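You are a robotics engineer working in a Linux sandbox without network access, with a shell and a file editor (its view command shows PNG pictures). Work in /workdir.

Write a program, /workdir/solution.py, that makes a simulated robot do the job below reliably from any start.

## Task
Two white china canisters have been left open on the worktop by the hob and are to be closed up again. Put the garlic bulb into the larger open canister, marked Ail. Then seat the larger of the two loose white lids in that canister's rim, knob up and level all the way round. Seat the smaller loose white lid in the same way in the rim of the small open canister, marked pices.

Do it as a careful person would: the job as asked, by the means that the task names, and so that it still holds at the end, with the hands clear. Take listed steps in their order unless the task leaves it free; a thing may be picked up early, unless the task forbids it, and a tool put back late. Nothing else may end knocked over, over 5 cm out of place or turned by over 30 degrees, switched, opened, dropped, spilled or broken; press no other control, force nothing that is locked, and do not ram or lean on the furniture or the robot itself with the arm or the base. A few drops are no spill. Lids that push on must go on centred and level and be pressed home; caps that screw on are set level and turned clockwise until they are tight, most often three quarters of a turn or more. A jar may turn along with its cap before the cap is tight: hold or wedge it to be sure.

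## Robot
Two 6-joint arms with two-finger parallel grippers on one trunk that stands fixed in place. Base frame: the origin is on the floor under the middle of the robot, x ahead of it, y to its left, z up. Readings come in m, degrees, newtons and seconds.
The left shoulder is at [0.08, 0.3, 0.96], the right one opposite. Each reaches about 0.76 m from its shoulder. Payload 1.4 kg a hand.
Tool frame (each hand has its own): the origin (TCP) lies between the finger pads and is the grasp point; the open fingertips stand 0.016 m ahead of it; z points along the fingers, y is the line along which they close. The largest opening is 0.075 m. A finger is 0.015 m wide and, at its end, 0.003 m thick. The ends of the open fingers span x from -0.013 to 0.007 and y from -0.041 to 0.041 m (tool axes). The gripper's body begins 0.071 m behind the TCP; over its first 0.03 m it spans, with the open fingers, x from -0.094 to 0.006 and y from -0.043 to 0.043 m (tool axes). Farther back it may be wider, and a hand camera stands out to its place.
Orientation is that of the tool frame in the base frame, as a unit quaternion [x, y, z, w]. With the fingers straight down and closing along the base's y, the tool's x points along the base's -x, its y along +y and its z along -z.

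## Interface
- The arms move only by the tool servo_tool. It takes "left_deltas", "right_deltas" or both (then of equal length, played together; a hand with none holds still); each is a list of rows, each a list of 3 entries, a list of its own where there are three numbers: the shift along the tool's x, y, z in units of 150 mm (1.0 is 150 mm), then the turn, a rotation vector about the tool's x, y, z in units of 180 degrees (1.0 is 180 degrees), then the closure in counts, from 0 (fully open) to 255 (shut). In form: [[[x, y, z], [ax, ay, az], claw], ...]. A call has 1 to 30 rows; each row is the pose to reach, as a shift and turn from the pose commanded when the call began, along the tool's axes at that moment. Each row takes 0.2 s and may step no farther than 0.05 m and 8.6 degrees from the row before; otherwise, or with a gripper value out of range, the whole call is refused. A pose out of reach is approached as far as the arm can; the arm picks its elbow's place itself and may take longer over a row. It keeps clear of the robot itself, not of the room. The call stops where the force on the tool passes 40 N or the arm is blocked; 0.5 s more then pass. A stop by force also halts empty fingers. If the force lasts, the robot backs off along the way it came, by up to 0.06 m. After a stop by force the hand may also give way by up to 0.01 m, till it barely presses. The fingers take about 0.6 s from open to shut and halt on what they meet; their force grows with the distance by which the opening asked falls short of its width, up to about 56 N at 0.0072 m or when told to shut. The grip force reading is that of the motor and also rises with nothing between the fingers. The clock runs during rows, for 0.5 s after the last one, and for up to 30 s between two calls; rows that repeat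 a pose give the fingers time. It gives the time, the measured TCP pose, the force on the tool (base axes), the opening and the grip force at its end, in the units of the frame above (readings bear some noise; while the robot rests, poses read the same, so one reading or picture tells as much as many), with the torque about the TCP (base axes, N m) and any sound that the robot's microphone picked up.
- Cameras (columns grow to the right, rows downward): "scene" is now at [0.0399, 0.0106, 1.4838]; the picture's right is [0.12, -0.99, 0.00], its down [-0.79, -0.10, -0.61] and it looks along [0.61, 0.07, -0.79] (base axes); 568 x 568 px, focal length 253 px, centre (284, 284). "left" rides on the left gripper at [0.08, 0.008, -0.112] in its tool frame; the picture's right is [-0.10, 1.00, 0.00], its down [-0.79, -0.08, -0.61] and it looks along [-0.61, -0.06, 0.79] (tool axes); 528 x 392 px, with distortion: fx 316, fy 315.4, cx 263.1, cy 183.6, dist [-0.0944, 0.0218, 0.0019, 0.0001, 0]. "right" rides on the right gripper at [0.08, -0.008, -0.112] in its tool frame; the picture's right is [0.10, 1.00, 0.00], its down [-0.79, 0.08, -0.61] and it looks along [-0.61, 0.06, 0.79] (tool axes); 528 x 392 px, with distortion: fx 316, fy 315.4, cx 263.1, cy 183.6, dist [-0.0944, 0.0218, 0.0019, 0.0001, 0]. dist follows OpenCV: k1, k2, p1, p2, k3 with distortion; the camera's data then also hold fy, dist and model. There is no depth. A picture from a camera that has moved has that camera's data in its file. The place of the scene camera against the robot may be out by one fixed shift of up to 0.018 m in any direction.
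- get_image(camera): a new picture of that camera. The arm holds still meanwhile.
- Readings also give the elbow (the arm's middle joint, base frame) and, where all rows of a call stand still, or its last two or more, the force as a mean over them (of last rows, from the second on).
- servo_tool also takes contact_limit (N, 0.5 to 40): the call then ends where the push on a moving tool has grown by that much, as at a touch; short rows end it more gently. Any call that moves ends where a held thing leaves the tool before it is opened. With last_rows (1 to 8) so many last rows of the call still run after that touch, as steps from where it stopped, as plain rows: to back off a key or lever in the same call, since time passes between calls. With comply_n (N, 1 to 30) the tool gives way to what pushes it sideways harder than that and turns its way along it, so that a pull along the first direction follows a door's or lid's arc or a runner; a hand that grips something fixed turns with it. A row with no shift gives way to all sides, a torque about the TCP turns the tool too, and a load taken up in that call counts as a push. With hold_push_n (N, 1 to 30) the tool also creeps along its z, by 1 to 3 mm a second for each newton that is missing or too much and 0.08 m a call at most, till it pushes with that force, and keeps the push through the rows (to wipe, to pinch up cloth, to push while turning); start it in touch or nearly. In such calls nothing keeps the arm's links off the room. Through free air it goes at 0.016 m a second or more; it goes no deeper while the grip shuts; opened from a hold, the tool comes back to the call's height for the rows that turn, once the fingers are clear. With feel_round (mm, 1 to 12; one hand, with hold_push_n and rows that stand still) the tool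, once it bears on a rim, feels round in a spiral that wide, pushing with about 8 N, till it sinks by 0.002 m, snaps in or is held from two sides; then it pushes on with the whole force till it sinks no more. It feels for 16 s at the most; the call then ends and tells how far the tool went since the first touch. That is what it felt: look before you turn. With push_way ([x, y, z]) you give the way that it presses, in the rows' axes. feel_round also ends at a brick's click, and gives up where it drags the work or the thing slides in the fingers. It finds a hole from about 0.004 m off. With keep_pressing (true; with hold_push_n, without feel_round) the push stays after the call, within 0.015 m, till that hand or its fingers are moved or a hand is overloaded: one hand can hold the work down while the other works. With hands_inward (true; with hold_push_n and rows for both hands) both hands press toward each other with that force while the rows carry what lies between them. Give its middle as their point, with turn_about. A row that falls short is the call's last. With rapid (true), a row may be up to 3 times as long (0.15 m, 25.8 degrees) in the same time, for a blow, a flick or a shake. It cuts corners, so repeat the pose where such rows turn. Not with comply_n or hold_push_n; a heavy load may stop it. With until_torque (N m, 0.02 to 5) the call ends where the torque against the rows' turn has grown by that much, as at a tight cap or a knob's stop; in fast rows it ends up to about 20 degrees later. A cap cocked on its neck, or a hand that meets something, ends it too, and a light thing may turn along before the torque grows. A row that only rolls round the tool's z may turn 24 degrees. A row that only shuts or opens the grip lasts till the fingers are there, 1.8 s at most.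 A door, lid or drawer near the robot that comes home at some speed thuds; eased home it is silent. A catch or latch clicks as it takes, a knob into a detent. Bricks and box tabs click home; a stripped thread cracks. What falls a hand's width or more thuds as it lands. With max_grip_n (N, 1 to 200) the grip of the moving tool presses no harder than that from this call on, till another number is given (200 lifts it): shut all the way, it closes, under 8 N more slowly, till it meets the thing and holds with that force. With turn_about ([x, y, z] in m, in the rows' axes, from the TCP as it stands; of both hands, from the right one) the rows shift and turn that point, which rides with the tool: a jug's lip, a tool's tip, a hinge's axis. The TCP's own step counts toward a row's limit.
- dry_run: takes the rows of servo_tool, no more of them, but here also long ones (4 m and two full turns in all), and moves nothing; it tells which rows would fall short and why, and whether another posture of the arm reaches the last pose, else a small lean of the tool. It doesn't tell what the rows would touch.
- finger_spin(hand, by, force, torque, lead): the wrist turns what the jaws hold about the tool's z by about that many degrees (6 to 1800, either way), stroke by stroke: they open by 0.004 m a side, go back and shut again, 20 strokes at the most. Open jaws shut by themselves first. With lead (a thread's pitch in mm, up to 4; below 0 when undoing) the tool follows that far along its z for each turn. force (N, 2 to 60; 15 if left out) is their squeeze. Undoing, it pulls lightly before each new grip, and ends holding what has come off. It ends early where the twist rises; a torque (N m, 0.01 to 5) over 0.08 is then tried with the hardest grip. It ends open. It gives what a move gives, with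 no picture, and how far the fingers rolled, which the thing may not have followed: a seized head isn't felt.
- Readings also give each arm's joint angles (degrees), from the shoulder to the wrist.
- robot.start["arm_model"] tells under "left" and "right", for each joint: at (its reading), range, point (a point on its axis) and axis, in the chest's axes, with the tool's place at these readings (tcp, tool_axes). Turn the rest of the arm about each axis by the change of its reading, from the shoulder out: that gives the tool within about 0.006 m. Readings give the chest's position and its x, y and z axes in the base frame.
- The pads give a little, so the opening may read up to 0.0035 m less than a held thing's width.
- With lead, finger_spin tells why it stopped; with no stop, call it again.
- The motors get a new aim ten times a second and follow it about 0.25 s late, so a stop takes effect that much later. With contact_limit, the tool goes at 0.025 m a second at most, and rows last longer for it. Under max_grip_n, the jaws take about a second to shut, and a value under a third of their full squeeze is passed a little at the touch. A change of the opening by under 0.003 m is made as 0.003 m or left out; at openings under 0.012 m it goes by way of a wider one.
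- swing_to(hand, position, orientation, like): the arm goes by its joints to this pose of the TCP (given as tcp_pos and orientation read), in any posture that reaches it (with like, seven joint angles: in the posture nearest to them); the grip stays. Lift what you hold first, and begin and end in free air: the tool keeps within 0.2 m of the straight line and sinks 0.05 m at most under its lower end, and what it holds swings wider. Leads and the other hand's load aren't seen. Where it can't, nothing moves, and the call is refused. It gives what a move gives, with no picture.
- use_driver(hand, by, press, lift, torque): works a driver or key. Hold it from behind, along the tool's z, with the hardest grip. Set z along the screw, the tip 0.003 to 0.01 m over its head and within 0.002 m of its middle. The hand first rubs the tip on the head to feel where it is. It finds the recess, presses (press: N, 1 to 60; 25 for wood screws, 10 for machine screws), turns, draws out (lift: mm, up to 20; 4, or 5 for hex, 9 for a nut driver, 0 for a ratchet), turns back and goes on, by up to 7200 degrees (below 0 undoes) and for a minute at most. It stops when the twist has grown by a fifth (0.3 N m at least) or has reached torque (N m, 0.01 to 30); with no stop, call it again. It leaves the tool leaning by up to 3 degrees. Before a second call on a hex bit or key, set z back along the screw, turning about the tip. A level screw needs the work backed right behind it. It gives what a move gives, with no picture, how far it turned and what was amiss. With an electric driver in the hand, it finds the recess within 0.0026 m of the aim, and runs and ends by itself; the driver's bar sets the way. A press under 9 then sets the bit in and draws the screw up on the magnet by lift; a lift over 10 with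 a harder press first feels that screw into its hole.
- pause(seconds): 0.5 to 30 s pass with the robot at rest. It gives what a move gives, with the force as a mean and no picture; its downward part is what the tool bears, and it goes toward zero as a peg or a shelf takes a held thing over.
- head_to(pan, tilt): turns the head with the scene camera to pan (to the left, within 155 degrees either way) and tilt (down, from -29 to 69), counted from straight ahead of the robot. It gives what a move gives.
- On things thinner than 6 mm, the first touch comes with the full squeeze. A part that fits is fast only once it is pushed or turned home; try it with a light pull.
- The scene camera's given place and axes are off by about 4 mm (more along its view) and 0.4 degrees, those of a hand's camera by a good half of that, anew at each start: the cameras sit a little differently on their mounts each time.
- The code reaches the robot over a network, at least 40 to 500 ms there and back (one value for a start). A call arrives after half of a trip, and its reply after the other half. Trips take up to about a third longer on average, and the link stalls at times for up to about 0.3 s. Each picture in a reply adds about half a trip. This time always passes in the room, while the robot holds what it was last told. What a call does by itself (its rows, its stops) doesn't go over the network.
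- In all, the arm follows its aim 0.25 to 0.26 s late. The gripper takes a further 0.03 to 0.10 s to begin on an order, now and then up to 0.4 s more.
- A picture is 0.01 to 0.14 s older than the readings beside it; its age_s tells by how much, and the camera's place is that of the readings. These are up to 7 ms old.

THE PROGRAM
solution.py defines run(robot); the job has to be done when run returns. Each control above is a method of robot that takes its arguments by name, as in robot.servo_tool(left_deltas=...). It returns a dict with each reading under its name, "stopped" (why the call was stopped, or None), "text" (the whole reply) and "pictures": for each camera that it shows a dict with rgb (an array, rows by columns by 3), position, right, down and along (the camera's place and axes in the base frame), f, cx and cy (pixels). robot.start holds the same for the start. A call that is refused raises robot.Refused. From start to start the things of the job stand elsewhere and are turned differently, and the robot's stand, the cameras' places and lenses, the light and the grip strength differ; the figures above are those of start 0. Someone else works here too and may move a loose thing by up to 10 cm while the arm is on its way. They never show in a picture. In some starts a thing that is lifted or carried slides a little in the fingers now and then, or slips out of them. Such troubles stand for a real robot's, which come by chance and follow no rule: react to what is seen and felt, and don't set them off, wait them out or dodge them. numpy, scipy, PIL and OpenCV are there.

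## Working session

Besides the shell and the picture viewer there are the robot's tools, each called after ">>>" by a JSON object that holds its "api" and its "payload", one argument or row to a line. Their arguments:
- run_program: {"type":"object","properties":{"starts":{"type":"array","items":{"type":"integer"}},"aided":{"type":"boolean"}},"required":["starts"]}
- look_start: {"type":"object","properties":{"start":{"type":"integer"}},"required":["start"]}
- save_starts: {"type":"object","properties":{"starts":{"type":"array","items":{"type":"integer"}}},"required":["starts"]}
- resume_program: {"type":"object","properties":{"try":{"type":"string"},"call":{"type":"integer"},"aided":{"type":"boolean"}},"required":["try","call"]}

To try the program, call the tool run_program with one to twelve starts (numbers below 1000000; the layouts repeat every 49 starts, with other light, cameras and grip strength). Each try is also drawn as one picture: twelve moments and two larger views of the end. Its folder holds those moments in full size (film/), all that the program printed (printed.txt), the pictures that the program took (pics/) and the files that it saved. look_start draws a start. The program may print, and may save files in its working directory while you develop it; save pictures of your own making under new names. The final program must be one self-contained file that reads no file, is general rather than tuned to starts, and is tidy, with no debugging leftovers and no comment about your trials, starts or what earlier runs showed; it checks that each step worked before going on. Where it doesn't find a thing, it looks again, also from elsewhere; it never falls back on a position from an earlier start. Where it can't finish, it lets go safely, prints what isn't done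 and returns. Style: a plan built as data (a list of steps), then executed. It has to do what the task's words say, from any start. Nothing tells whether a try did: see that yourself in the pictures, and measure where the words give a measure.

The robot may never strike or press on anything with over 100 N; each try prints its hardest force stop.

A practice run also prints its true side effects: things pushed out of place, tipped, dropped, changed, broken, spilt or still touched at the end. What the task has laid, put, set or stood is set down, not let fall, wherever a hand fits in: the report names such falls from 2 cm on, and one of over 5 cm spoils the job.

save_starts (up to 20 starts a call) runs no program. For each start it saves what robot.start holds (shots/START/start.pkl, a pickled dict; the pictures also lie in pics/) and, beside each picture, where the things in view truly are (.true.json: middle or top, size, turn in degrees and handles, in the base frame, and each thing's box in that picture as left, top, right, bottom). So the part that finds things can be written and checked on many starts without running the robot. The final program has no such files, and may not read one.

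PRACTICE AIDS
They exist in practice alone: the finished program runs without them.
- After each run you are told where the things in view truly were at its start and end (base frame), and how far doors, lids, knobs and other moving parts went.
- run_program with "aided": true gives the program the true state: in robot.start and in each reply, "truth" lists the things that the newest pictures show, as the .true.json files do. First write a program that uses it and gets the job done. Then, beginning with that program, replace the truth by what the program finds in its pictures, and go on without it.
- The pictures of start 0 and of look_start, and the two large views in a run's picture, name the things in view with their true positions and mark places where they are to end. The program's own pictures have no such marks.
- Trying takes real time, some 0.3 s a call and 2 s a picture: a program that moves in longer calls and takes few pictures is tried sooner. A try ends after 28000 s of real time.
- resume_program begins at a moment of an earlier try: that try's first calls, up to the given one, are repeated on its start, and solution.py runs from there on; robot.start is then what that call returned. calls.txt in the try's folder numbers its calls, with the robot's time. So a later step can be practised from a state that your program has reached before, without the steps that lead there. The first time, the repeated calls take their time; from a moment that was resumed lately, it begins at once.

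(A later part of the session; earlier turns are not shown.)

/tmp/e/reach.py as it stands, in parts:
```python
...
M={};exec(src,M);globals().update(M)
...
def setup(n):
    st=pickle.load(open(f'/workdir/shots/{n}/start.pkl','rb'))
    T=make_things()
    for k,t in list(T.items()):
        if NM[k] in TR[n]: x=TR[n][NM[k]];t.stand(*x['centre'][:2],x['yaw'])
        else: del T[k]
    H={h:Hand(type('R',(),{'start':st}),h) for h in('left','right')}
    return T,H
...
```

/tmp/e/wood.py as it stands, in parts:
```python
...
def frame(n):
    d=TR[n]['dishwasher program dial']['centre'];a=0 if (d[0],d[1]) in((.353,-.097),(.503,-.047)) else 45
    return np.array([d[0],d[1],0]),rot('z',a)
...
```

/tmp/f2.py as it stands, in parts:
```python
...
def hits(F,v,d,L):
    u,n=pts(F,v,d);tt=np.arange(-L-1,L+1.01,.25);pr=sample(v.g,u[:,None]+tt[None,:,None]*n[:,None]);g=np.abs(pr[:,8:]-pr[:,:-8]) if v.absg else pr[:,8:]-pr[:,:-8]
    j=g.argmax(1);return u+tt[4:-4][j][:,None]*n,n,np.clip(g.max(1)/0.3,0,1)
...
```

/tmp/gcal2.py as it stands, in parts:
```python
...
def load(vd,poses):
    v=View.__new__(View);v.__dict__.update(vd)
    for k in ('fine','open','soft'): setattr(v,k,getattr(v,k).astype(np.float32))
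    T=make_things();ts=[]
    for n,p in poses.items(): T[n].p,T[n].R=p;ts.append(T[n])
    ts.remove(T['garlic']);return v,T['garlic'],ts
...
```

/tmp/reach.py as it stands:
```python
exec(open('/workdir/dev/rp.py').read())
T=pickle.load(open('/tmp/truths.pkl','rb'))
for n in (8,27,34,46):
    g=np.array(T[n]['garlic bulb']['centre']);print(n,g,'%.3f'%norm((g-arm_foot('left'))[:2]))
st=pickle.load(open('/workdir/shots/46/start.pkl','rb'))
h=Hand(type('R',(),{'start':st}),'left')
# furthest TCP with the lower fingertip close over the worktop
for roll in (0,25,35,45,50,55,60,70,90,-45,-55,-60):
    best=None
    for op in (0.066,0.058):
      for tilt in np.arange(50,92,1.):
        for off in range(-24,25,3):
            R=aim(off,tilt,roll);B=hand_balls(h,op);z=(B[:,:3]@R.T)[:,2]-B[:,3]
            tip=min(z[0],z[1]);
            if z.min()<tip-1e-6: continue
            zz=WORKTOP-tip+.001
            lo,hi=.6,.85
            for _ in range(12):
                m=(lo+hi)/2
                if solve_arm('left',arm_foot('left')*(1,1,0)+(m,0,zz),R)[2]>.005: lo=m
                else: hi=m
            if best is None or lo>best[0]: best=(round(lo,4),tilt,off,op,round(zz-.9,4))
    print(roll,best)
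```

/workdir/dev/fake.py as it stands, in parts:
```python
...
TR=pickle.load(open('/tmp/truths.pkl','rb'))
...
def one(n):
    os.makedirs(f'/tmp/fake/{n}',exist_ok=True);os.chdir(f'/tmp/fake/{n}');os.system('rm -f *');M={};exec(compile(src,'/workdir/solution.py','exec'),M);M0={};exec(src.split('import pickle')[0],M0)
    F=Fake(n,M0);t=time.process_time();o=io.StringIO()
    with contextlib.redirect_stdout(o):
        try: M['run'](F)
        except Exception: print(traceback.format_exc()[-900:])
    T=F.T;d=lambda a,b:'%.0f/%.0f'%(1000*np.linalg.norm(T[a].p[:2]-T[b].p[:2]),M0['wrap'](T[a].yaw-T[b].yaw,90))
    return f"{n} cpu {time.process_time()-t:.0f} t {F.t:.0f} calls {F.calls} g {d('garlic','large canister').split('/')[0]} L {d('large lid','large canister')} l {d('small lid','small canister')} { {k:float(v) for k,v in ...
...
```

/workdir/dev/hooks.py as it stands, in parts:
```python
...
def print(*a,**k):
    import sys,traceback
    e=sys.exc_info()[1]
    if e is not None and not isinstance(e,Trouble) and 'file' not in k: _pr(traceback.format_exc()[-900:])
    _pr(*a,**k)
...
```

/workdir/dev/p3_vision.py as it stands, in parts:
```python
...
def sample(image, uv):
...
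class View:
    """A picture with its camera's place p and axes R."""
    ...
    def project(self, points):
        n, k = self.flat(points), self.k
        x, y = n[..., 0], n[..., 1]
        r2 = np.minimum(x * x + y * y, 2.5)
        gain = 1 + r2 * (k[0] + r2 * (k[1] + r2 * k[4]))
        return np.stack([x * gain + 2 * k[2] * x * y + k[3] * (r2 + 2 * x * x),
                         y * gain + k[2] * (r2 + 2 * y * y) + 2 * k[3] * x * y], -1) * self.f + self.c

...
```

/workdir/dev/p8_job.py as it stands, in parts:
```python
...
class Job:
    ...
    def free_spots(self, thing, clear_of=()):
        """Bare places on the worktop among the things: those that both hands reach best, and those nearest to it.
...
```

```bash
cd /workdir/dev; cat fake.py; cat /tmp/e/wood.py; cat x5.py; sed -n 1,66p p3_vision.py
```

```text
"""crude stand-in robot: python3 fake.py START... ; runs ../solution.py in /tmp/fake/START"""
import sys,os,pickle,time,traceback,numpy as np,cv2,math,io,contextlib
from scipy.spatial.transform import Rotation
src=open('/workdir/solution.py').read()
TR=pickle.load(open('/tmp/truths.pkl','rb'))
NM={'large canister':'garlic canister','small canister':'spice canister','large lid':'garlic canister lid','small lid':'spice canister lid','garlic':'garlic bulb','salt canister':'salt canister'}
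class Refused(Exception): pass
class Fake:
    Refused=Refused
    def __init__(s,n,M):
        s.M=M;s.rng=np.random.default_rng(n);st=pickle.load(open(f'/workdir/shots/{n%49}/start.pkl','rb'));s.st=st;s.t=0;s.calls=0;s.hits={}
        s.T=M['make_things']()
        for k,t in list(s.T.items()):
            if NM[k] in TR[n%49]: x=TR[n%49][NM[k]];t.stand(*x['centre'][:2],x['yaw'])
            else: del s.T[k]
        s.H={h:M['Hand'](type('R',(),{'start':st}),h) for h in('left','right')}
        for h in s.H.values(): h.shift=s.rng.normal(0,.004,3);h.twist=M['turn'](s.rng.normal(0,.025,3));h.op=.075
        s.cam={k:v for k,v in st['pictures']['scene'].items() if k!='rgb'};s.sshift=s.rng.normal(0,.007,3)*(1,1,0)
        s.start=dict(st);s.start.pop('truth',0);s.start['pictures']=dict(st['pictures'],scene=s.get_image('scene')['pictures']['scene'])
    def truth(s):
        return [dict(name=NM[k],centre=np.round(t.at(t.height/2),3).tolist(),yaw=t.yaw,tilt=t.lean,foot_top_z=0) for k,t in s.T.items()]
    def reply(s,stopped=None,text=''):
        r=dict(stopped=stopped,text=text,time=s.t,truth=s.truth())
        for k,h in s.H.items():
            r[k+'_tcp_pos']=h.read[0].tolist();r[k+'_orientation']=Rotation.from_matrix(h.read[1]).as_quat().tolist();r[k+'_opening']=h.op;r[k+'_force']=[0,0,0];r[k+'_grip_force']=0
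        return r
    def servo_tool(s,left_deltas=None,right_deltas=None,**k):
        M=s.M;s.calls+=1;text=''
        for side,rows in(('left',left_deltas),('right',right_deltas)):
            if rows is None: continue
            h=s.H[side];p0,R0=h.order;prev=h.order
            if not 0<len(rows)<=30: raise Refused('rows')
            for d,a,c in rows:
                p,R=p0+R0@np.array(d)*.15,R0@M['turn'](np.array(a)*np.pi)
                if np.linalg.norm(p-prev[0])>.05 or M['angle_between'](R,prev[1])>8.6 or not 0<=c<=255: raise Refused('step')
                prev=p,R;q,_,sp=M['solve_arm'](side,p,R);s.t+=.2
                if sp<0 or abs(q[3])>88.5: text='out of reach';h.order=h.read;break
                h.order=p,R;L=M['LAG'];h.read=M['arm_pose'](side,np.clip(M['solve_arm'](side,*h.read)[0],q-L[1],q-L[0]));h.carry_along();op=.075*(1-c/255);P,Q=h.pose
                if h.load is None:
                    for t in s.T.values():
                        if t.kind in('lid','bulb'):
                            for z,w in ((.029,.0172),) if t.kind=='lid' else ((.02,.052),):
                                if op<w<=h.op and np.linalg.norm(t.at(z)-P)<(.013 if t.kind=="lid" else .03) and h.load is None: h.grip=M['GRIPS'][t.kind][0];h.take(t);h.w=w
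                if h.load is not None and op>h.w:
                    t=h.load;h.load=None;z=.9
                    for c_ in s.T.values():
                        if c_.kind=='canister' and np.linalg.norm(c_.p[:2]-t.p[:2])<.03: z=.9+(c_.height-.006 if t.kind=='lid' else .005)
                    s.hits['fall '+t.name]=round(t.p[2]-z,3);t.stand(*t.p[:2],t.yaw);t.p[2]=z
                h.op=max(op,h.w) if h.load is not None else op
                h.opening=h.op;h.closure=c
                B=M['laden_balls'](h);C=P+B[:,:3]@Q.T;y=round(float((C[:,1]-B[:,3]).min()),3)
                if y<min(-.36,s.hits.get('ymin',0)): s.hits['ymin']=y;s.hits['ycall']=s.calls+1000;s.hits['yx']=round(float(C[(C[:,1]-B[:,3]).argmin(),0]),2)
                if P[0]>.35 or P[2]>.95:
                  for t in s.T.values():
                    if t is not h.load and np.linalg.norm(t.p[:2]-P[:2])>.035:
                        f,g=M['room']([(P,Q)],M['laden_balls'](h),[t])
                        if g[0]<0: s.hits[t.name]=min(s.hits.get(t.name,0),round(float(g[0]),3))
                        if f[0]<0 and P[2]>.9 and s.calls>2 and h.load is None: s.hits['top']=min(s.hits.get('top',0),round(float(f[0]),3));s.hits['topcall']=s.calls;s.hits['topx']=round(float(P[0]),2)
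        s.t+=.6;return s.reply(None,text)
    def pause(s,seconds): return s.reply()
    def head_to(s,pan,tilt):
        r=s.M['rot'];R=r('z',pan)@r('y',tilt);s.cam.update(along=R[:,0],right=-R[:,1],down=-R[:,2]);return s.reply()
    def get_image(s,camera):
        M=s.M;s.calls+=1
        if camera=='scene':
            pic=dict(s.cam,rgb=np.zeros((568,568,3),np.uint8));v=M['View'](pic);v.p=v.p+s.sshift
        else:
            h=s.H[camera];pic=dict(s.st['pictures'][camera]);p,R=h.read;C=R@h.mount[1]
            pic.update(position=p+R@h.mount[0],right=C[:,0],down=C[:,1],along=C[:,2]);v=M['View'](pic);p,R=h.pose;v.p,v.R=p+R@h.mount[0],R@h.mount[1]
        im=np.zeros(v.rgb.shape,np.uint8);im[:]=(205,160,95)
        if camera=='scene':
            o=s.st['pictures']['scene']['rgb']
            if s.cam['along'] is s.st['pictures']['scene']['along']:
                w=M['View'](s.st['pictures']['scene']).wood;im[cv2.morphologyEx(w,cv2.MORPH_CLOSE,np.ones((45,45)))<.5]=(40,40,45)
        def fill(poly,c): cv2.fillPoly(im,[np.round(poly*16).astype(np.int32)],c,cv2.LINE_AA,4);
        for t in sorted(s.T.values(),key=lambda t:-np.linalg.norm(t.at(t.height)-v.p)):
            if not v.faces(t) or(t.kind=='bulb' and abs(t.p[2]-.905)<1e-6): continue
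            for part in t.parts:
                P=M['contour'](v,t.p+part@t.R.T,9)[2];fill(P+(P.mean(0)-P)/np.linalg.norm(P.mean(0)-P,axis=1)[:,None]*.6,(235,235,240))
            if t.mouth is not None and v.p[2]>t.at(t.height)[2]: fill(M['contour'](v,t.p+t.mouth@t.R.T,9)[2],(140,145,155))
        if camera!='scene':
            h.opening=h.op
            for e in h.fingers(): fill(v.project(p+e@R.T),(15,15,15))
        pic['rgb']=im;return dict(stopped=None,text='',pictures={camera:pic},truth=s.truth())
def one(n):
    os.makedirs(f'/tmp/fake/{n}',exist_ok=True);os.chdir(f'/tmp/fake/{n}');os.system('rm -f *');M={};exec(compile(src,'/workdir/solution.py','exec'),M);M0={};exec(src.split('import pickle')[0],M0)
    F=Fake(n,M0);t=time.process_time();o=io.StringIO()
    with contextlib.redirect_stdout(o):
        try: M['run'](F)
        except Exception: print(traceback.format_exc()[-900:])
    T=F.T;d=lambda a,b:'%.0f/%.0f'%(1000*np.linalg.norm(T[a].p[:2]-T[b].p[:2]),M0['wrap'](T[a].yaw-T[b].yaw,90))
    return f"{n} cpu {time.process_time()-t:.0f} t {F.t:.0f} calls {F.calls} g {d('garlic','large canister').split('/')[0]} L {d('large lid','large canister')} l {d('small lid','small canister')} { {k:float(v) for k,v in F.hits.items() if not(k.startswith('fall') and abs(v)<.01)} } {o.getvalue().strip()}"
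if __name__=='__main__':
    import multiprocessing as mp
    cv2.setNumThreads(1)
    with mp.Pool(2) as P:
        for r in P.imap(one,[int(a) for a in sys.argv[1:]]): print(r,flush=True)
from reach import *
import json,glob
from PIL import Image
def frame(n):
    d=TR[n]['dishwasher program dial']['centre'];a=0 if (d[0],d[1]) in((.353,-.097),(.503,-.047)) else 45
    return np.array([d[0],d[1],0]),rot('z',a)
if __name__=='__main__':
  out=[]
  for run,n in (('040_start986',6),('039_start230',34),('040_start992',12),('039_start204',8)):
    f=f'/workdir/runs/{run}/pics/004_scene';d=json.load(open(f+'.json'));d['rgb']=np.array(Image.open(f+'.png').convert('RGB'));v=View(d)
    im=d['rgb'].copy();im[v.wood>.5]=im[v.wood>.5]*.5+(0,110,0)
    o,R=frame(n);P=np.array([(.5,.3,.9),(-.0,.3,.9),(-.0,-.38,.9)])@R.T+o
    cv2.polylines(im,[np.round(v.project(P)).astype(np.int32)],False,(255,0,0),1)
    c=v.project(np.array([.6,0,.9])).astype(int);out.append(cv2.resize(im[c[1]-110:c[1]+110,c[0]-150:c[0]+150],None,fx=2,fy=2))
  cv2.imwrite('/tmp/m4.png',np.vstack([np.hstack(out[:2]),np.hstack(out[2:])])[...,::-1])

class Done(BaseException): pass
_cm=Job.check_move
def cm(j,h,s):
    held=h.load
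    try: _cm(j,h,s)
    except Trouble:
        G.say('SLIP at tcp',h.pose[0]*1000,'last pose truth',G.tr(held.name) if held else '');raise Done()
    if held is not None: G.say('CARRY',h.side,h.pose[0]*1000,'op %.1f'%(h.opening*1000),'past edge',j.past_edge(h,[h.pose]))
Job.check_move=cm
_fr=find_route
def find_route(h,goal,things,pe,*a):
    path=_fr(h,goal,things,pe,*a)
    if h.load is not None: G.say('ROUTE',' '.join('%.0f,%.0f,%.0f%s'%(*(1000*p),'!'*int(e)) for (p,_),e in zip(path,pe(h,path))))
    return path
_run2=run
def run(robot):
    try: _run2(robot)
    except Done: pass
# ---------------------------------------------------------------- pictures and outlines

def sample(image, uv):
    uv = np.asarray(uv, np.float32)
    flat = uv.reshape(-1, 2)
    padded = np.zeros((len(flat) // 256 + 1, 256, 2), np.float32)
    padded.reshape(-1, 2)[:len(flat)] = flat
    out = cv2.remap(image, padded, None, cv2.INTER_LINEAR, borderMode=cv2.BORDER_REPLICATE)
    return out.reshape((-1,) + image.shape[2:])[:len(flat)].reshape(uv.shape[:-1] + image.shape[2:])


class View:
    """A picture with its camera's place p and axes R."""

    def __init__(self, picture):
        self.rgb = np.asarray(picture["rgb"], np.float32)
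        self.p = np.array(picture["position"], float)
        u, _, vt = np.linalg.svd(np.array([picture["right"], picture["down"], picture["along"]], float).T)
        self.R = u @ vt
        self.f = np.array([picture["f"], picture.get("fy", picture["f"])], float)
        self.c = np.array([picture["cx"], picture["cy"]], float)
        self.k = np.array(picture.get("dist", np.zeros(5)), float)
        red, green, blue = np.moveaxis(self.rgb, 2, 0)
        white = 0.4 * blue + 130 * np.minimum(blue / 70, 1) * np.minimum((blue + 4) / (np.maximum(red, green) + 12), 1)
        self.fine = cv2.GaussianBlur(np.dstack([self.rgb, white]), (0, 0), 0.7)
        self.soft = cv2.GaussianBlur(white, (0, 0), 1.5)
        self.pale = cv2.GaussianBlur((blue + 10) / (self.rgb.max(2) + 20), (0, 0), 0.7)
        red, green, blue = np.moveaxis(cv2.GaussianBlur(self.rgb, (0, 0), 0.8), 2, 0)
        self.wood = ((red > 90) & (blue < 0.8 * red) & (green > 0.55 * red) & (green < 1.03 * red)).astype(np.float32)
        self.open = np.zeros_like(red)
        self.open[3:-3, 3:-3] = 1

    def cover(self, polygons, margin):
        """Leave these parts of the picture out of all fits."""
        mask = np.zeros(self.open.shape, np.uint8)
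        for polygon in polygons:
            cv2.fillPoly(mask, [np.round(polygon).astype(np.int32)], 1)
        disc = cv2.getStructuringElement(cv2.MORPH_ELLIPSE, (2 * margin + 1,) * 2)
        self.open = self.open * (1 - cv2.dilate(mask, disc))

    def flat(self, points):
        q = (points - self.p) @ self.R
        return q[..., :2] / np.maximum(q[..., 2:], 0.01)

    def project(self, points):
        n, k = self.flat(points), self.k
        x, y = n[..., 0], n[..., 1]
        r2 = np.minimum(x * x + y * y, 2.5)
        gain = 1 + r2 * (k[0] + r2 * (k[1] + r2 * k[4]))
        return np.stack([x * gain + 2 * k[2] * x * y + k[3] * (r2 + 2 * x * x),
                         y * gain + k[2] * (r2 + 2 * y * y) + 2 * k[3] * x * y], -1) * self.f + self.c

    def faces(self, thing):
        return any((point - self.p) @ self.R[:, 2] > 0.05 and np.abs(self.flat(point)).max() < 1.3
                   for point in (thing.at(thing.height / 2), thing.at(thing.height)))

    def lines_up(self, thing, canister):
        """Whether a thing is seen right past the top of a canister."""
        sight = (thing.at(thing.height / 2) - self.p) / norm(thing.at(thing.height / 2) - self.p)
        return norm(np.cross(sight, canister.at(canister.height + 0.01) - self.p)) < canister.radius

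    def slopes(self, points, normals):
        """Pixels along the normals for each metre that the points move."""
        moved = self.project(points[:, None] + 1e-4 * np.eye(3)) - self.project(points)[:, None]
        return np.sum(moved * normals[:, None], 2) / 1e-4
```

View /tmp/m4.png

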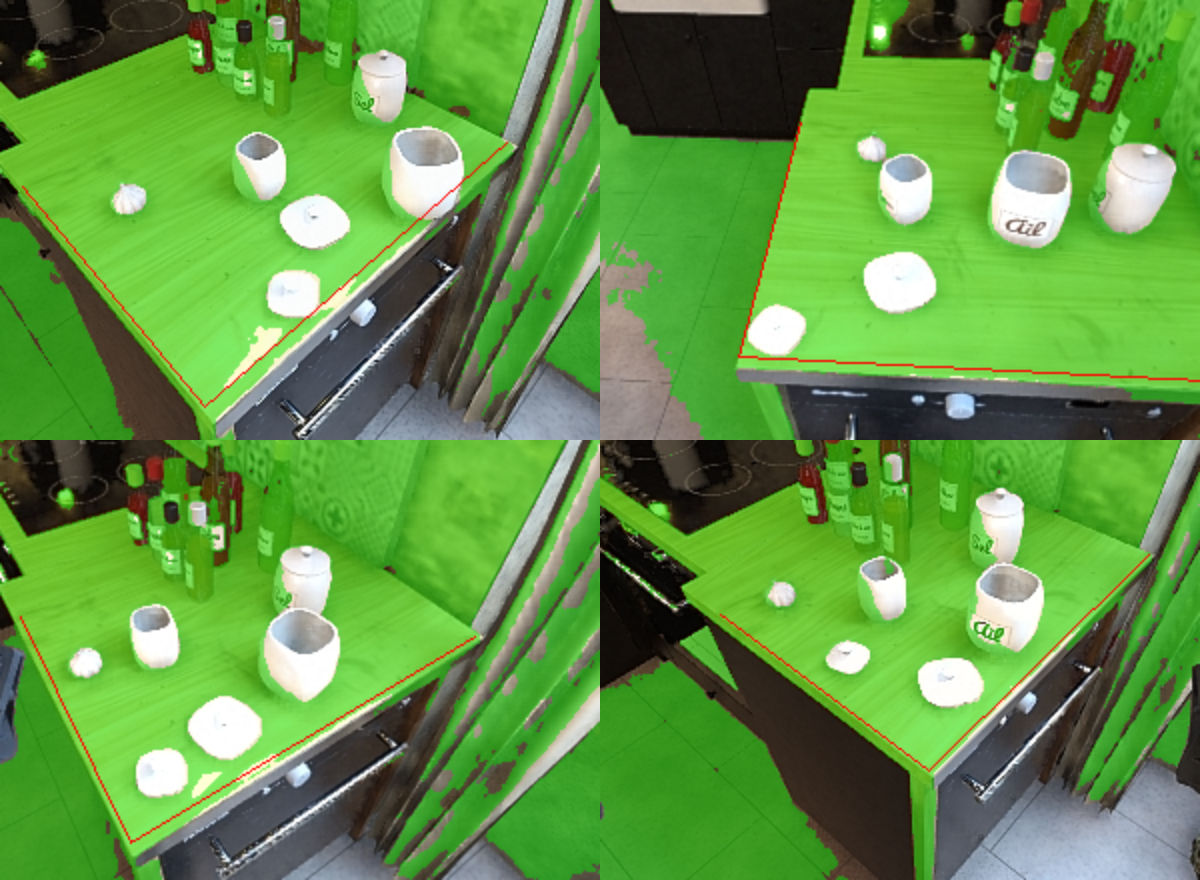

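```bash
cd /workdir/dev; python3 - <<'E'
s=open('fake.py').read()
s=s.replace("""                B=M['laden_balls'](h);""","""                if h.load is not None:
                    dd=TR[s.n%49]['dishwasher program dial']['centre'];kk=(P-dd)@M['rot']('z',0 if (dd[0],dd[1]) in((.353,-.097),(.503,-.047)) else 45);ins=min(kk[0],.3-kk[1])
                    s.hits['rows']=s.hits.get('rows',0)+1;s.hits['near']=s.hits.get('near',0)+(ins<.025);s.hits['past']=s.hits.get('past',0)+(ins<0);s.hits['in']=min(s.hits.get('in',1),round(float(ins),3))
                B=M['laden_balls'](h);""")
s=s.replace("s.M=M;s.rng","s.n=n;s.M=M;s.rng")
s=s.replace("src=open('/workdir/solution.py').read()","src=open(os.environ.get('SRC','/workdir/solution.py')).read()")
s=s.replace("if not(k.startswith('fall') and abs(v)<.01)","if not(k.startswith('fall') and abs(v)<.01) and not(s_hide(k,F))")
s=s.replace("def one(n):","def s_hide(k,F): return (k.startswith('top') and F.hits.get('topcall',9)<=3) or (k[0]=='y' and F.hits.get('ycall',0)<=1003)\ndef one(n):")
open('fake.py','w').write(s)
E
cp ../dev_bak2/solution_final_039.py /tmp/old.py; (SRC=/tmp/old.py OMP_NUM_THREADS=1 python3 fake.py $(seq 0 48) > /tmp/fake_old.txt 2>&1 &) ; sleep 120; cat /tmp/fake_old.txt; cat /tmp/e/reach.py
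```

```text
0 cpu 26 t 144 calls 87 g 4 L 0/-0 l 1/0 {'rows': 256.0, 'near': 24.0, 'past': 15.0, 'in': -0.074, 'fall garlic': 0.099} 
1 cpu 26 t 133 calls 86 g 7 L 2/-1 l 0/0 {'rows': 199.0, 'near': 13.0, 'past': 0.0, 'in': 0.012, 'fall garlic': 0.099, 'fall large lid': 0.017} 
2 cpu 26 t 128 calls 86 g 0 L 0/0 l 0/1 {'ymin': -0.362, 'ycall': 1010.0, 'yx': 0.23, 'rows': 198.0, 'near': 17.0, 'past': 12.0, 'in': -0.092, 'fall garlic': 0.098} 
3 cpu 21 t 142 calls 85 g 2 L 1/-0 l 0/1 {'rows': 238.0, 'near': 14.0, 'past': 9.0, 'in': -0.027, 'fall garlic': 0.098} 
4 cpu 24 t 153 calls 86 g 11 L 1/0 l 0/0 {'rows': 281.0, 'near': 27.0, 'past': 20.0, 'in': -0.037, 'fall garlic': 0.101} 
5 cpu 43 t 171 calls 107 g 8 L 2/1 l 3/-1 {'rows': 265.0, 'near': 32.0, 'past': 19.0, 'in': -0.035, 'fall garlic': 0.099, 'fall large lid': 0.018} 
6 cpu 30 t 173 calls 106 g 0 L 0/0 l 1/-1 {'rows': 275.0, 'near': 70.0, 'past': 50.0, 'in': -0.083, 'fall garlic': 0.098} 
import pickle,numpy as np,sys
src=''.join(open('/workdir/dev/'+f).read() for f in "p1_head.py p2_things.py p3_vision.py p4_scene.py p5_arm.py p6_hand.py p7_room.py p8_job.py".split())
M={};exec(src,M);globals().update(M)
TR=pickle.load(open('/tmp/truths.pkl','rb'))
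NM={'large canister':'garlic canister','small canister':'spice canister','large lid':'garlic canister lid','small lid':'spice canister lid','garlic':'garlic bulb','salt canister':'salt canister'}
def setup(n):
    st=pickle.load(open(f'/workdir/shots/{n}/start.pkl','rb'))
    T=make_things()
    for k,t in list(T.items()):
        if NM[k] in TR[n]: x=TR[n][NM[k]];t.stand(*x['centre'][:2],x['yaw'])
        else: del T[k]
    H={h:Hand(type('R',(),{'start':st}),h) for h in('left','right')}
    return T,H
if __name__=='__main__':
  for n in (46,34,27,8):
    T,H=setup(n);g=T['garlic'];print(n,{k:t.p[:2].round(3).tolist() for k,t in T.items()})
    for others in ([t for t in T.values() if t is not g],[t for t in T.values() if t.kind not in('bulb','lid')],[]):
      for roll in (0,15,-15,25,-25,35,-35):
        for ahead in (0.012,0.016):
          gr=Grip(0.0445,(0,0,ahead),roll,0.035,14,(0,1),0)
          for h in H.values():
            w=ways(h,g.at(gr.height),others,gr)
            if len(w):
                b=w[w[:,2].argmin()];R=aim(b[0],b[1],roll)
                print(len(others),h.side,roll,ahead,'off %.0f tilt %.0f cost %.1f spare %.1f'%(b[0]-bearing(h.side,g.p),b[1],b[2],1000*h.spare(g.at(gr.height)-R@gr.spot,R)))
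      if n!=46: break
```

```bash
cd /workdir/dev; cat p6_hand.py; cat p4_scene.py
```

```text
# ---------------------------------------------------------------- a hand

FULL_OPENING = 0.075
FINGER_EDGE = np.array([(-0.044, 0.0, -0.0391), (-0.0303, 0.0, -0.0191), (-0.0159, 0.0, 0.0029),
                        (-0.0039, 0.0, 0.0156), (0.0021, 0.0022, 0.0226), (0.0051, 0.0036, 0.0181),
                        (0.0051, 0.0067, -0.0021), (0.0051, 0.0134, -0.0221), (0.0051, 0.0222, -0.0421),
                        (0.0051, 0.026, -0.058), (-0.03, 0.0, -0.07)])
# Degrees by which friction leaves each joint behind its order, turning backward and forward.
LAG = np.array([[-0.12, -1.1, -0.5, -0.55, -0.2, -0.3], [0.12, 0.6, 0.6, 0.5, 0.2, 0.3]])


def straight(first, last, step, degrees):
    """Poses along the straight way from one pose to another, in steps no longer than these."""
    (p, R), shift, way = first, last[0] - first[0], turn_of(first[1].T @ last[1])
    count = max(1, math.ceil(max(norm(shift) / step, math.degrees(norm(way)) / degrees)))
    return [(p + shift * k / count, R @ turn(way * k / count)) for k in range(1, count + 1)]


def closure_for(opening):
    return max(0, round(255 * (1 - opening / FULL_OPENING)))


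class Hand:
    """One arm. Poses are where the pictures show the tool to be, among the things as the head places them."""

    def __init__(self, robot, side):
        self.robot, self.side = robot, side
        self.shift, self.twist, self.head_error, self.sighted = np.zeros(3), np.eye(3), np.zeros(3), None
        self.closure, self.load, self.load_pose, self.grip = 0, None, None, None
        self.lag, self.order_known, self.taken_from, self.other = LAG.copy(), True, None, None
        self.note(robot.start)
        self.order = p, R = self.read
        camera = View(robot.start["pictures"][side])
        self.mount = R.T @ (camera.p - p), R.T @ camera.R
        self.mount_error, self.mount_weight = np.zeros(3), np.eye(3) / 0.004 ** 2

    def note(self, reply):
        self.read = (np.array(reply[self.side + "_tcp_pos"], float),
                     Rotation.from_quat(reply[self.side + "_orientation"]).as_matrix())
        self.opening = reply[self.side + "_opening"]

    def true(self, p, R):
        return p + R @ WRIST + self.shift - R @ self.twist @ WRIST, R @ self.twist

    def as_read(self, p, R):
        return p + R @ WRIST - self.shift - R @ self.twist.T @ WRIST, R @ self.twist.T

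    @property
    def pose(self):
        return self.true(*self.read)

    @property
    def parked(self):
        return norm(self.pose[0] - home_pose(self.side)[0]) < 0.05

    def spare(self, p, R):
        """The reach that is left at a pose as the arm reads it; far from the last picture, also as it truly is."""
        read = self.as_read(p, R)
        near = self.sighted is not None and norm(read[0] - self.sighted[0]) < 0.07
        return min(solve_arm(self.side, *pose)[2] for pose in [read] + [(p - self.head_error, R)] * (not near))

    def is_at(self, p, flat, high):
        off = self.pose[0] - p
        return norm(off[:2]) < flat and abs(off[2]) < high

    @property
    def doubt(self):
        """How far the pose may be off, as a share of what a long move brings."""
        if self.sighted is None:
            return 1.6
        (p, R), (seen_p, seen_R) = self.read, self.sighted
        return min(1.0, 0.15 + norm(p - seen_p) / 0.4 + angle_between(R, seen_R) / 90)

    def send(self, poses, **options):
        """Order poses (as the arm reads them), one a row; gives the reason for a stop, or None."""
        orders = [order for pair in zip([self.order] + poses, poses) for order in straight(*pair, 0.048, 8.4)]
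        for first in range(0, len(orders), 30):
            (p, R), part = self.order, orders[first:first + 30]
            rows = [[(R.T @ (q - p) / 0.15).tolist(), (turn_of(R.T @ S) / math.pi).tolist(), self.closure]
                    for q, S in part]
            reply = self.robot.servo_tool(**{self.side + "_deltas": rows}, **options)
            self.note(reply)
            self.order = part[-1]
            stopped = reply["stopped"] or ("out of reach" if "out of reach" in reply["text"] else None)
            if stopped:
                for hand in (self, self.other) if reply["stopped"] else (self,):
                    hand.halt(reply)
                return stopped
        return None

    def halt(self, reply):
        """A stop of either hand makes the pose that each has then its order; the next move tells it more exactly."""
        self.note(reply)
        self.order, self.order_known = self.read, False

    def paced(self, path):
        """Joint angles along a path, slowed where the elbow is nearly straight: there the tool trails the readings."""
        angles = np.array([solve_arm(self.side, *pose)[0] for pose in [self.read] + path])
        pace = np.interp(np.minimum(angles[1:, 2], angles[:-1, 2]), (35, 45, 65, 85), (0.6, 1.2, 5, 12))
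        counts = (np.abs(np.diff(angles[:, 2])) / pace).astype(int) + 1
        return [q for a, b, count in zip(angles, angles[1:], counts) for q in np.linspace(a, b, count + 1)[1:]]

    def follow(self, path, learning=0.0):
        """Move through poses (as the arm reads them), with each joint ordered ahead by its lag."""
        last, way, orders = solve_arm(self.side, *self.read)[0], np.zeros(6), []
        for q in self.paced(path):
            way, last = np.clip(way + (q - last) / (0.3 * LAG[1]), -1, 1), q
            ahead = q + self.lag.mean(0) + way * (self.lag[1] - self.lag[0]) / 2
            ahead[2] = max(ahead[2], 21.0)
            orders.append(arm_pose(self.side, ahead))
        stopped = self.send(orders + orders[-1:])
        missing = last - solve_arm(self.side, *self.read)[0]
        if not stopped and not self.order_known and len(path) > 3:
            self.order, self.order_known = arm_pose(self.side, ahead - missing), True
        elif not stopped:
            self.lag = np.clip(self.lag + learning * missing * [way < -0.9, way > 0.9], LAG - 0.6, LAG + 0.6)
        return stopped

    def nudge(self, p, R, learning=0.4):
        """Move straight to a pose, slowing down toward its end."""
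        goal = self.as_read(p, R)
        path = straight(self.read, goal, 0.015, 5)
        return self.follow(path[:-1] + straight(([self.read] + path)[-2], goal, 0.004, 1.5), learning)

    def set_opening(self, opening, rows=3, **options):
        self.closure = closure_for(opening)
        return self.send([self.order] * rows, **options)

    def fingers(self):
        return [(FINGER_EDGE + (0, self.opening / 2, 0)) * (1, way, 1) for way in (-1, 1)]

    def find_mount(self, view):
        """Learn where the camera sits on the hand from the outline of the fingers."""
        light = cv2.GaussianBlur(np.log(view.rgb.mean(2) + 25), (0, 0), 0.8)
        steps = np.arange(0.1, 8, 0.2)
        k, share = steps.astype(int), (steps % 1)[:, None]
        error, view.R = self.mount_error, self.mount[1]
        for reach in (14, 10, 6, 4, 3):
            view.p = self.mount[0] + error
            points, normals = [], []
            for way, edge in zip((-1, 1), self.fingers()):
                run = view.project(edge[k + 1]) - view.project(edge[k])
                points.append(edge[k] * (1 - share) + edge[k + 1] * share)
                normals.append(way * np.c_[run[:, 1], -run[:, 0]] / np.linalg.norm(run, axis=1)[:, None])
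            points, normals = np.concatenate(points), np.concatenate(normals)
            offset, plain = seek_edges(light, view.project(points), normals, reach, np.negative, 0.05, 0.3)
            rows, weight = -view.slopes(points, normals), plain / (1 + (offset / (0.4 * reach)) ** 2) / 4
            known = rows.T @ (rows * weight[:, None])
            error = error + np.linalg.solve(known + self.mount_weight, rows.T @ (weight * offset)
                                            - self.mount_weight @ (error - self.mount_error))
        if np.mean((plain > 0.3) & (np.abs(offset) < 1.2)) > 0.6:
            self.mount_error, self.mount_weight = error, self.mount_weight + known

    def picture(self):
        """A picture from this hand, its camera placed truly, with the gripper masked out."""
        view = View(self.robot.get_image(camera=self.side)["pictures"][self.side])
        R = view.R @ self.mount[1].T
        self.read = view.p - R @ self.mount[0], R
        if self.load is None and self.opening > 0.07:
            self.find_mount(view)
        view.p, view.R = self.mount[0] + self.mount_error, self.mount[1]
        view.cover([view.project(edge) for edge in self.fingers()], 5)
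        view.open[int(view.project(np.array([0.008, 0.0, -0.056]))[1]) - 5:] = 0
        p, R = self.pose
        view.p, view.R = p + R @ view.p, R @ view.R
        return view

    def learn(self, view):
        """Take over a camera pose that was fitted to a picture."""
        R = view.R @ self.mount[1].T
        p = view.p - R @ (self.mount[0] + self.mount_error)
        self.twist = self.read[1].T @ R
        self.shift = p + R @ WRIST - self.read[0] - self.read[1] @ WRIST
        self.sighted = self.read

    def carry_along(self):
        if self.load is not None:
            p, R = self.pose
            self.load.p, self.load.R = p + R @ self.load_pose[0], R @ self.load_pose[1]

    def take(self, thing):
        """Note how a thing lies in the fingers, which hold it midway between them."""
        p, R = self.pose
        aside = (thing.at(self.grip.height) - p) @ R[:, 1]
        self.load, self.load_pose = thing, (R.T @ (thing.p - p) - (0, aside, 0), R.T @ thing.R)

    def load_leeway(self):
        """How the load may have slid and swung in the fingers."""
        (_, R), thing = self.pose, self.load
        slides = [np.r_[size * axis, 0, 0, 0] for size, axis in zip((0.003, 0.0005, 0.003), R.T)]
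        axes, arm = (R[:, 1], thing.R[:, 2], np.cross(R[:, 1], thing.R[:, 2])), thing.p - thing.at(self.grip.height)
        swings = [math.radians(size) * np.r_[np.cross(axis, arm), axis] for size, axis in zip((7, 5, 2), axes)]
        return np.array(slides + swings).T

    def bringing(self, place, R, spot=(0.0, 0.0, 0.0)):
        """Where the TCP has to be, at axes R, for a spot of the held thing to lie at a place."""
        return place - R @ (self.load_pose[0] + self.load_pose[1] @ spot)


# ---------------------------------------------------------------- finding things from the head

def likely_places(view, thing, count):
    """The places on the worktop where the picture looks most like this thing's white outline."""
    x, y = np.meshgrid(np.arange(0.22, 1.02, 0.008), np.arange(-0.52, 0.56, 0.008))
    feet = np.c_[x.ravel(), y.ravel(), np.full(x.size, WORKTOP)]
    middles = view.project(feet + 0.35 * thing.height * UP)
    bright = view.pale * np.minimum(view.rgb[..., 2] / 90, 1)
    hopeful = np.flatnonzero((sample(cv2.blur(bright, (7, 7)), middles) > 0.55) & (sample(view.open, middles) > 0.9))
    t = np.arange(24) * np.pi / 12
    ways = np.c_[np.cos(t), np.sin(t)]
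    soft = view.fine[..., 2] - 0.3 * view.fine[..., 0]
    score = np.zeros(x.size, np.float32)
    for yaw in (0, 30, 60):
        for cells in np.array_split(hopeful, len(hopeful) // 1000 + 1):
            def edge(corners):
                uv = view.project(feet[cells, None] + corners @ rot("z", yaw).T)
                rim = np.take_along_axis(uv, np.argmax(uv @ ways.T, 1)[..., None], 1)
                return np.concatenate([rim, (rim + np.roll(rim, 1, 1)) / 2], 1), np.r_[ways, ways + np.roll(ways, 1, 0)]
            rim, out = edge(np.concatenate(thing.parts[:2]) if thing.kind == "closed" else thing.parts[0])
            out = out / np.linalg.norm(out, axis=1)[:, None]
            value = np.clip((sample(soft, rim - 2 * out) - sample(soft, rim + 2 * out)) / 40, 0, 1).mean(1)
            inner = (rim + rim.mean(1, keepdims=True)) / 2
            value *= np.clip((sample(bright, inner).mean(1) - 0.5) / 0.25, 0, 1)
            if thing.mouth is not None:
                rim, _ = edge(thing.mouth)
                value *= 0.6 + np.clip((sample(view.rgb[..., 0], rim + out) - sample(view.rgb[..., 0], rim - 2.5 * out))
                                       / 30, 0, 1).mean(1)
            score[cells] = np.maximum(score[cells], value)
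    grid = score.reshape(x.shape)
    peaks = np.flatnonzero((grid >= cv2.dilate(grid, np.ones((5, 5)))) & (grid > 0.15))
    return feet[peaks[np.argsort(-score[peaks])][:count], :2]


def appraise(view, thing):
    """How well a fitted thing explains its patch: edges, a white inside, and worktop round its foot."""
    points, normals, _ = contour(view, thing.p + thing.parts[0] @ thing.R.T, 2)
    rim = view.project(points)
    inside = np.concatenate([rim.mean(0) + share * (rim - rim.mean(0)) for share in (0.3, 0.55, 0.8)])
    white = np.mean((sample(view.pale, inside) > 0.68) & (sample(view.rgb[..., 2], inside) > 70))
    low = points[:, 2] < thing.p[2] + 0.025
    footing = np.mean(sample(view.wood, rim[low] + 3.5 * normals[low]))
    return thing.match * white * min(1.0, 0.3 + 1.4 * footing)


def fit_from_head(view, thing, others, place):
    """Fit a thing near a place, from several turns; gives the pose that matches best."""
    best = None
    for yaw in (0, 30, 60) if thing.square else (0,):
        thing.stand(*place, yaw)
        fit_outlines(view, {thing: leeway(0.02, 0, 0, 40 * thing.square)}, others,
                     reaches=(3, 2.5, 2, 2), spacing=1.5)
        if best is None or thing.match > best[0]:
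            best = thing.match, thing.shown, thing.p, thing.R
    thing.match, thing.shown, thing.p, thing.R = best


def still_there(view, thing, others):
    """Whether the picture shows a thing about where it is thought to be."""
    pose = thing.p, thing.R
    fit_outlines(view, {thing: leeway(0.005, 0, 0, 0)}, others, reaches=(3, 2.5, 2), spacing=1.5)
    there = thing.match > 0.62 and thing.shown > 0.25 and norm(thing.p - pose[0]) < 0.009
    thing.p, thing.R = pose
    return there


def find_standing(view, wanted, known, least=0.5):
    """Find the wanted things on the worktop, each apart from those that are known; gives those found."""
    found = []
    rank = {"canister": 0, "closed": 1, "lid": 2, "bulb": 3}
    for thing in sorted(wanted, key=lambda t: (rank[t.kind], -t.radius)):
        others, before, best = known + found, (thing.p, thing.R), (least, None, None)
        for place in likely_places(view, thing, 8):
            if thing.handled and min(norm(place - arm_foot(side)[:2]) for side in SIDE) > 0.87:
                continue
            if any(norm(place - other.p[:2]) < 0.6 * (thing.radius + other.radius) for other in others):
                continue
            fit_from_head(view, thing, others, place)
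            merit = appraise(view, thing) * min(1.0, thing.shown / 0.55)
            if merit > best[0]:
                best = merit, thing.p, thing.R
        thing.p, thing.R = before if best[1] is None else best[1:]
        if best[1] is not None:
            thing.yaw_doubt = 5.0
            found.append(thing)
    return found
```

```bash
cd /tmp/e; cat > wood2.py <<'E'
from wood import *
import re,os
def pics():
    seen=set()
    for d in sorted(glob.glob('/workdir/runs/*_start*')):
        n=int(d.split('start')[-1])
        fs=sorted(glob.glob(d+'/pics/*_scene.png'))
        if n in seen or len(fs)<2 or int(os.path.basename(d)[:3])<20: continue
        seen.add(n);f=fs[1][:-4];q=json.load(open(f+'.json'));q['rgb']=np.array(Image.open(f+'.png').convert('RGB'));yield n,q
def inside(n,P):
    o,R=frame(n%49);k=(P-o)@R;return np.minimum(k[:,0],.3-k[:,1]),k
if __name__=='__main__':
  for n,q in pics():
    v=View(q);T,H=setup(n%49);J=Job.__new__(Job);J.things=T;J.hands=list(H.values());J.head=v
    w=[]
    for k in('garlic','large lid','small lid'):
        S=np.array(J.free_spots(T[k]))
        if len(S): i,kk=inside(n,S);w.append((round((i.min()-T[k].radius)*1000),len(S)))
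    print(n,n%49,w,flush=True)
E
OMP_NUM_THREADS=1 python3 wood2.py | awk '{printf "%s | ", $0} NR%2==0{print ""}'
```

```text
24 24 [(23, 40), (45, 30), (31, 40)] | 39 39 [(22, 40), (15, 10), (16, 31)] | 
5 5 [(23, 40), (17, 14), (17, 32)] | 15 15 [(15, 40), (-26, 33), (-71, 40)] | 
2 2 [(-68, 40), (-89, 40), (-74, 40)] | 27 27 [(9, 40), (9, 40), (-1, 40)] | 
34 34 [(19, 40), (-26, 40), (-31, 40)] | 46 46 [(9, 40), (9, 33), (23, 40)] | 
8 8 [(15, 40), (79, 4), (9, 36)] | 0 0 [(45, 40), (25, 40), (39, 40)] | 
1 1 [(-5, 40), (2, 40), (3, 40)] | 3 3 [(-4, 40), (-38, 26), (-9, 40)] | 
4 4 [(30, 40), (24, 39), (25, 40)] | 6 6 [(37, 40), (31, 40), (32, 40)] | 
7 7 [(30, 40), (87, 39), (53, 40)] | 9 9 [(17, 40), (10, 28), (25, 40)] | 
10 10 [(37, 40), (45, 14), (46, 37)] | 11 11 [(25, 40), (-10, 24), (5, 40)] | 
12 12 [(-74, 40), (-95, 37), (-80, 40)] | 13 13 [(23, 40), (17, 40), (32, 40)] | 
14 14 [(51, 40), (73, 4), (60, 31)] | 16 16 [(45, 40), (38, 24), (39, 40)] | 
17 17 [(45, 40), (38, 33), (39, 40)] | 19 19 [(15, 40), (8, 18), (9, 40)] | 
20 20 [(37, 40), (31, 8), (32, 30)] | 21 21 [(37, 40), (31, 26), (32, 40)] | 
22 22 [(17, 40), (10, 40), (25, 40)] | 23 23 [(45, 40), (25, 39), (39, 40)] | 
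25 25 [(23, 40), (95, 40), (31, 40)] | 26 26 [(17, 40), (25, 40), (25, 40)] | 
28 28 [(31, 40), (10, 40), (25, 40)] | 29 29 [(31, 40), (24, 40), (25, 40)] | 
30 30 [(31, 40), (-18, 34), (25, 40)] | 31 31 [(44, 40), (59, 40), (39, 40)] | 
32 32 [(23, 40), (17, 40), (17, 40)] | 33 33 [(-25, 40), (-66, 31), (-31, 40)] | 
35 35 [(-60, 40), (-67, 40), (-52, 40)] | 36 36 [(8, 40), (1, 40), (2, 40)] | 
37 37 [(31, 40), (25, 40), (25, 40)] | 38 38 [(25, 40), (18, 40), (33, 40)] | 
40 40 [(19, 40), (-6, 40), (9, 40)] | 41 41 [(9, 40), (17, 40), (17, 40)] | 
42 42 [(9, 40), (17, 29), (17, 40)] | 43 43 [(101, 40), (109, 36), (96, 40)] | 
44 44 [(-32, 40), (-53, 40), (-38, 40)] | 45 45 [(3, 40), (-4, 40), (25, 40)] | 
116 18 [(45, 22), (124, 6)] | 47 47 [(17, 40), (25, 40), (11, 40)] | 
48 48 [(23, 40), (31, 4), (32, 27)] | 51 2 [(-68, 40), (-18, 40), (-17, 40)] | 
54 5 [(9, 40), (-12, 28), (-11, 40)] | 57 8 [(29, 40), (22, 4), (23, 34)] | 
64 15 [(15, 40), (-26, 30), (-51, 40)] | 73 24 [(37, 40), (45, 27), (31, 40)] | 
76 27 [(9, 40), (4, 40), (-1, 40)] | 83 34 [(19, 40), (-26, 40), (-31, 40)] | 
88 39 [(22, 40), (101, 6), (16, 33)] | 100 2 [(31, 40), (10, 40), (11, 40)] | 
101 3 [(-18, 40), (-24, 22), (-24, 40)] | 102 4 [(-41, 40), (-33, 37), (-74, 40)] | 
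103 5 [(23, 40), (2, 27), (17, 40)] | 144 46 [(9, 40), (9, 33), (3, 40)] | 
95 46 [(29, 40), (29, 28), (19, 40)] | 132 34 [(35, 40), (-6, 40), (-71, 40)] | 
193 46 [(29, 40), (9, 33), (19, 40)] | 181 34 [(19, 40), (-26, 40), (-31, 40)] | 
199 3 [(-18, 40), (-24, 20), (-24, 40)] | 204 8 [(15, 40), (79, 4), (9, 39)] | 
211 15 [(-1, 40), (-26, 32), (-31, 40)] | 215 19 [(15, 40), (8, 14), (9, 36)] | 
223 27 [(45, 40), (4, 27), (19, 40)] | 230 34 [(19, 40), (-26, 40), (-31, 40)] | 
236 40 [(35, 40), (-6, 40), (9, 40)] | 242 46 [(9, 40), (9, 30), (23, 40)] | 
980 0 [(17, 40), (39, 40), (-3, 40)] | 981 1 [(-5, 40), (2, 40), (3, 40)] | 
982 2 [(31, 40), (25, 40), (39, 40)] | 984 4 [(30, 40), (24, 40), (25, 40)] | 
985 5 [(23, 40), (17, 25), (17, 40)] | 986 6 [(37, 40), (31, 40), (32, 40)] | 
987 7 [(30, 40), (102, 30), (53, 40)] | 989 9 [(17, 40), (10, 27), (11, 40)] | 
990 10 [(51, 40), (45, 12), (46, 36)] | 991 11 [(10, 40), (-10, 21), (5, 40)] | 
992 12 [(-74, 40), (-81, 31), (-80, 40)] | 993 13 [(37, 40), (17, 40), (32, 40)] | 
```

```bash
cd /tmp/e; cat > wood3.py <<'E'
from wood2 import *
P=dict(pics());pickle.dump(P,open('/tmp/e/scenes.pkl','wb'))
x,y=np.meshgrid(np.arange(0.95,0.2,-0.003),np.arange(0.45,-0.45,-0.003),indexing='ij')
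G=np.c_[x.ravel(),y.ravel(),np.full(x.size,.9)]
out=[]
for n in (2,12,35,44,102,15,132,33,986,992,101,991):
    v=View(P[n]);im=sample(v.rgb,v.project(G)).reshape(x.shape+(3,)).astype(np.uint8).copy()
    cv2.putText(im,str(n),(5,15),0,.5,(255,0,0));out.append(im)
cv2.imwrite('/tmp/m4.png',np.vstack([np.hstack(out[i:i+4]) for i in(0,4,8)])[...,::-1])
E
OMP_NUM_THREADS=1 python3 wood3.py
```

```text
(no output)
```

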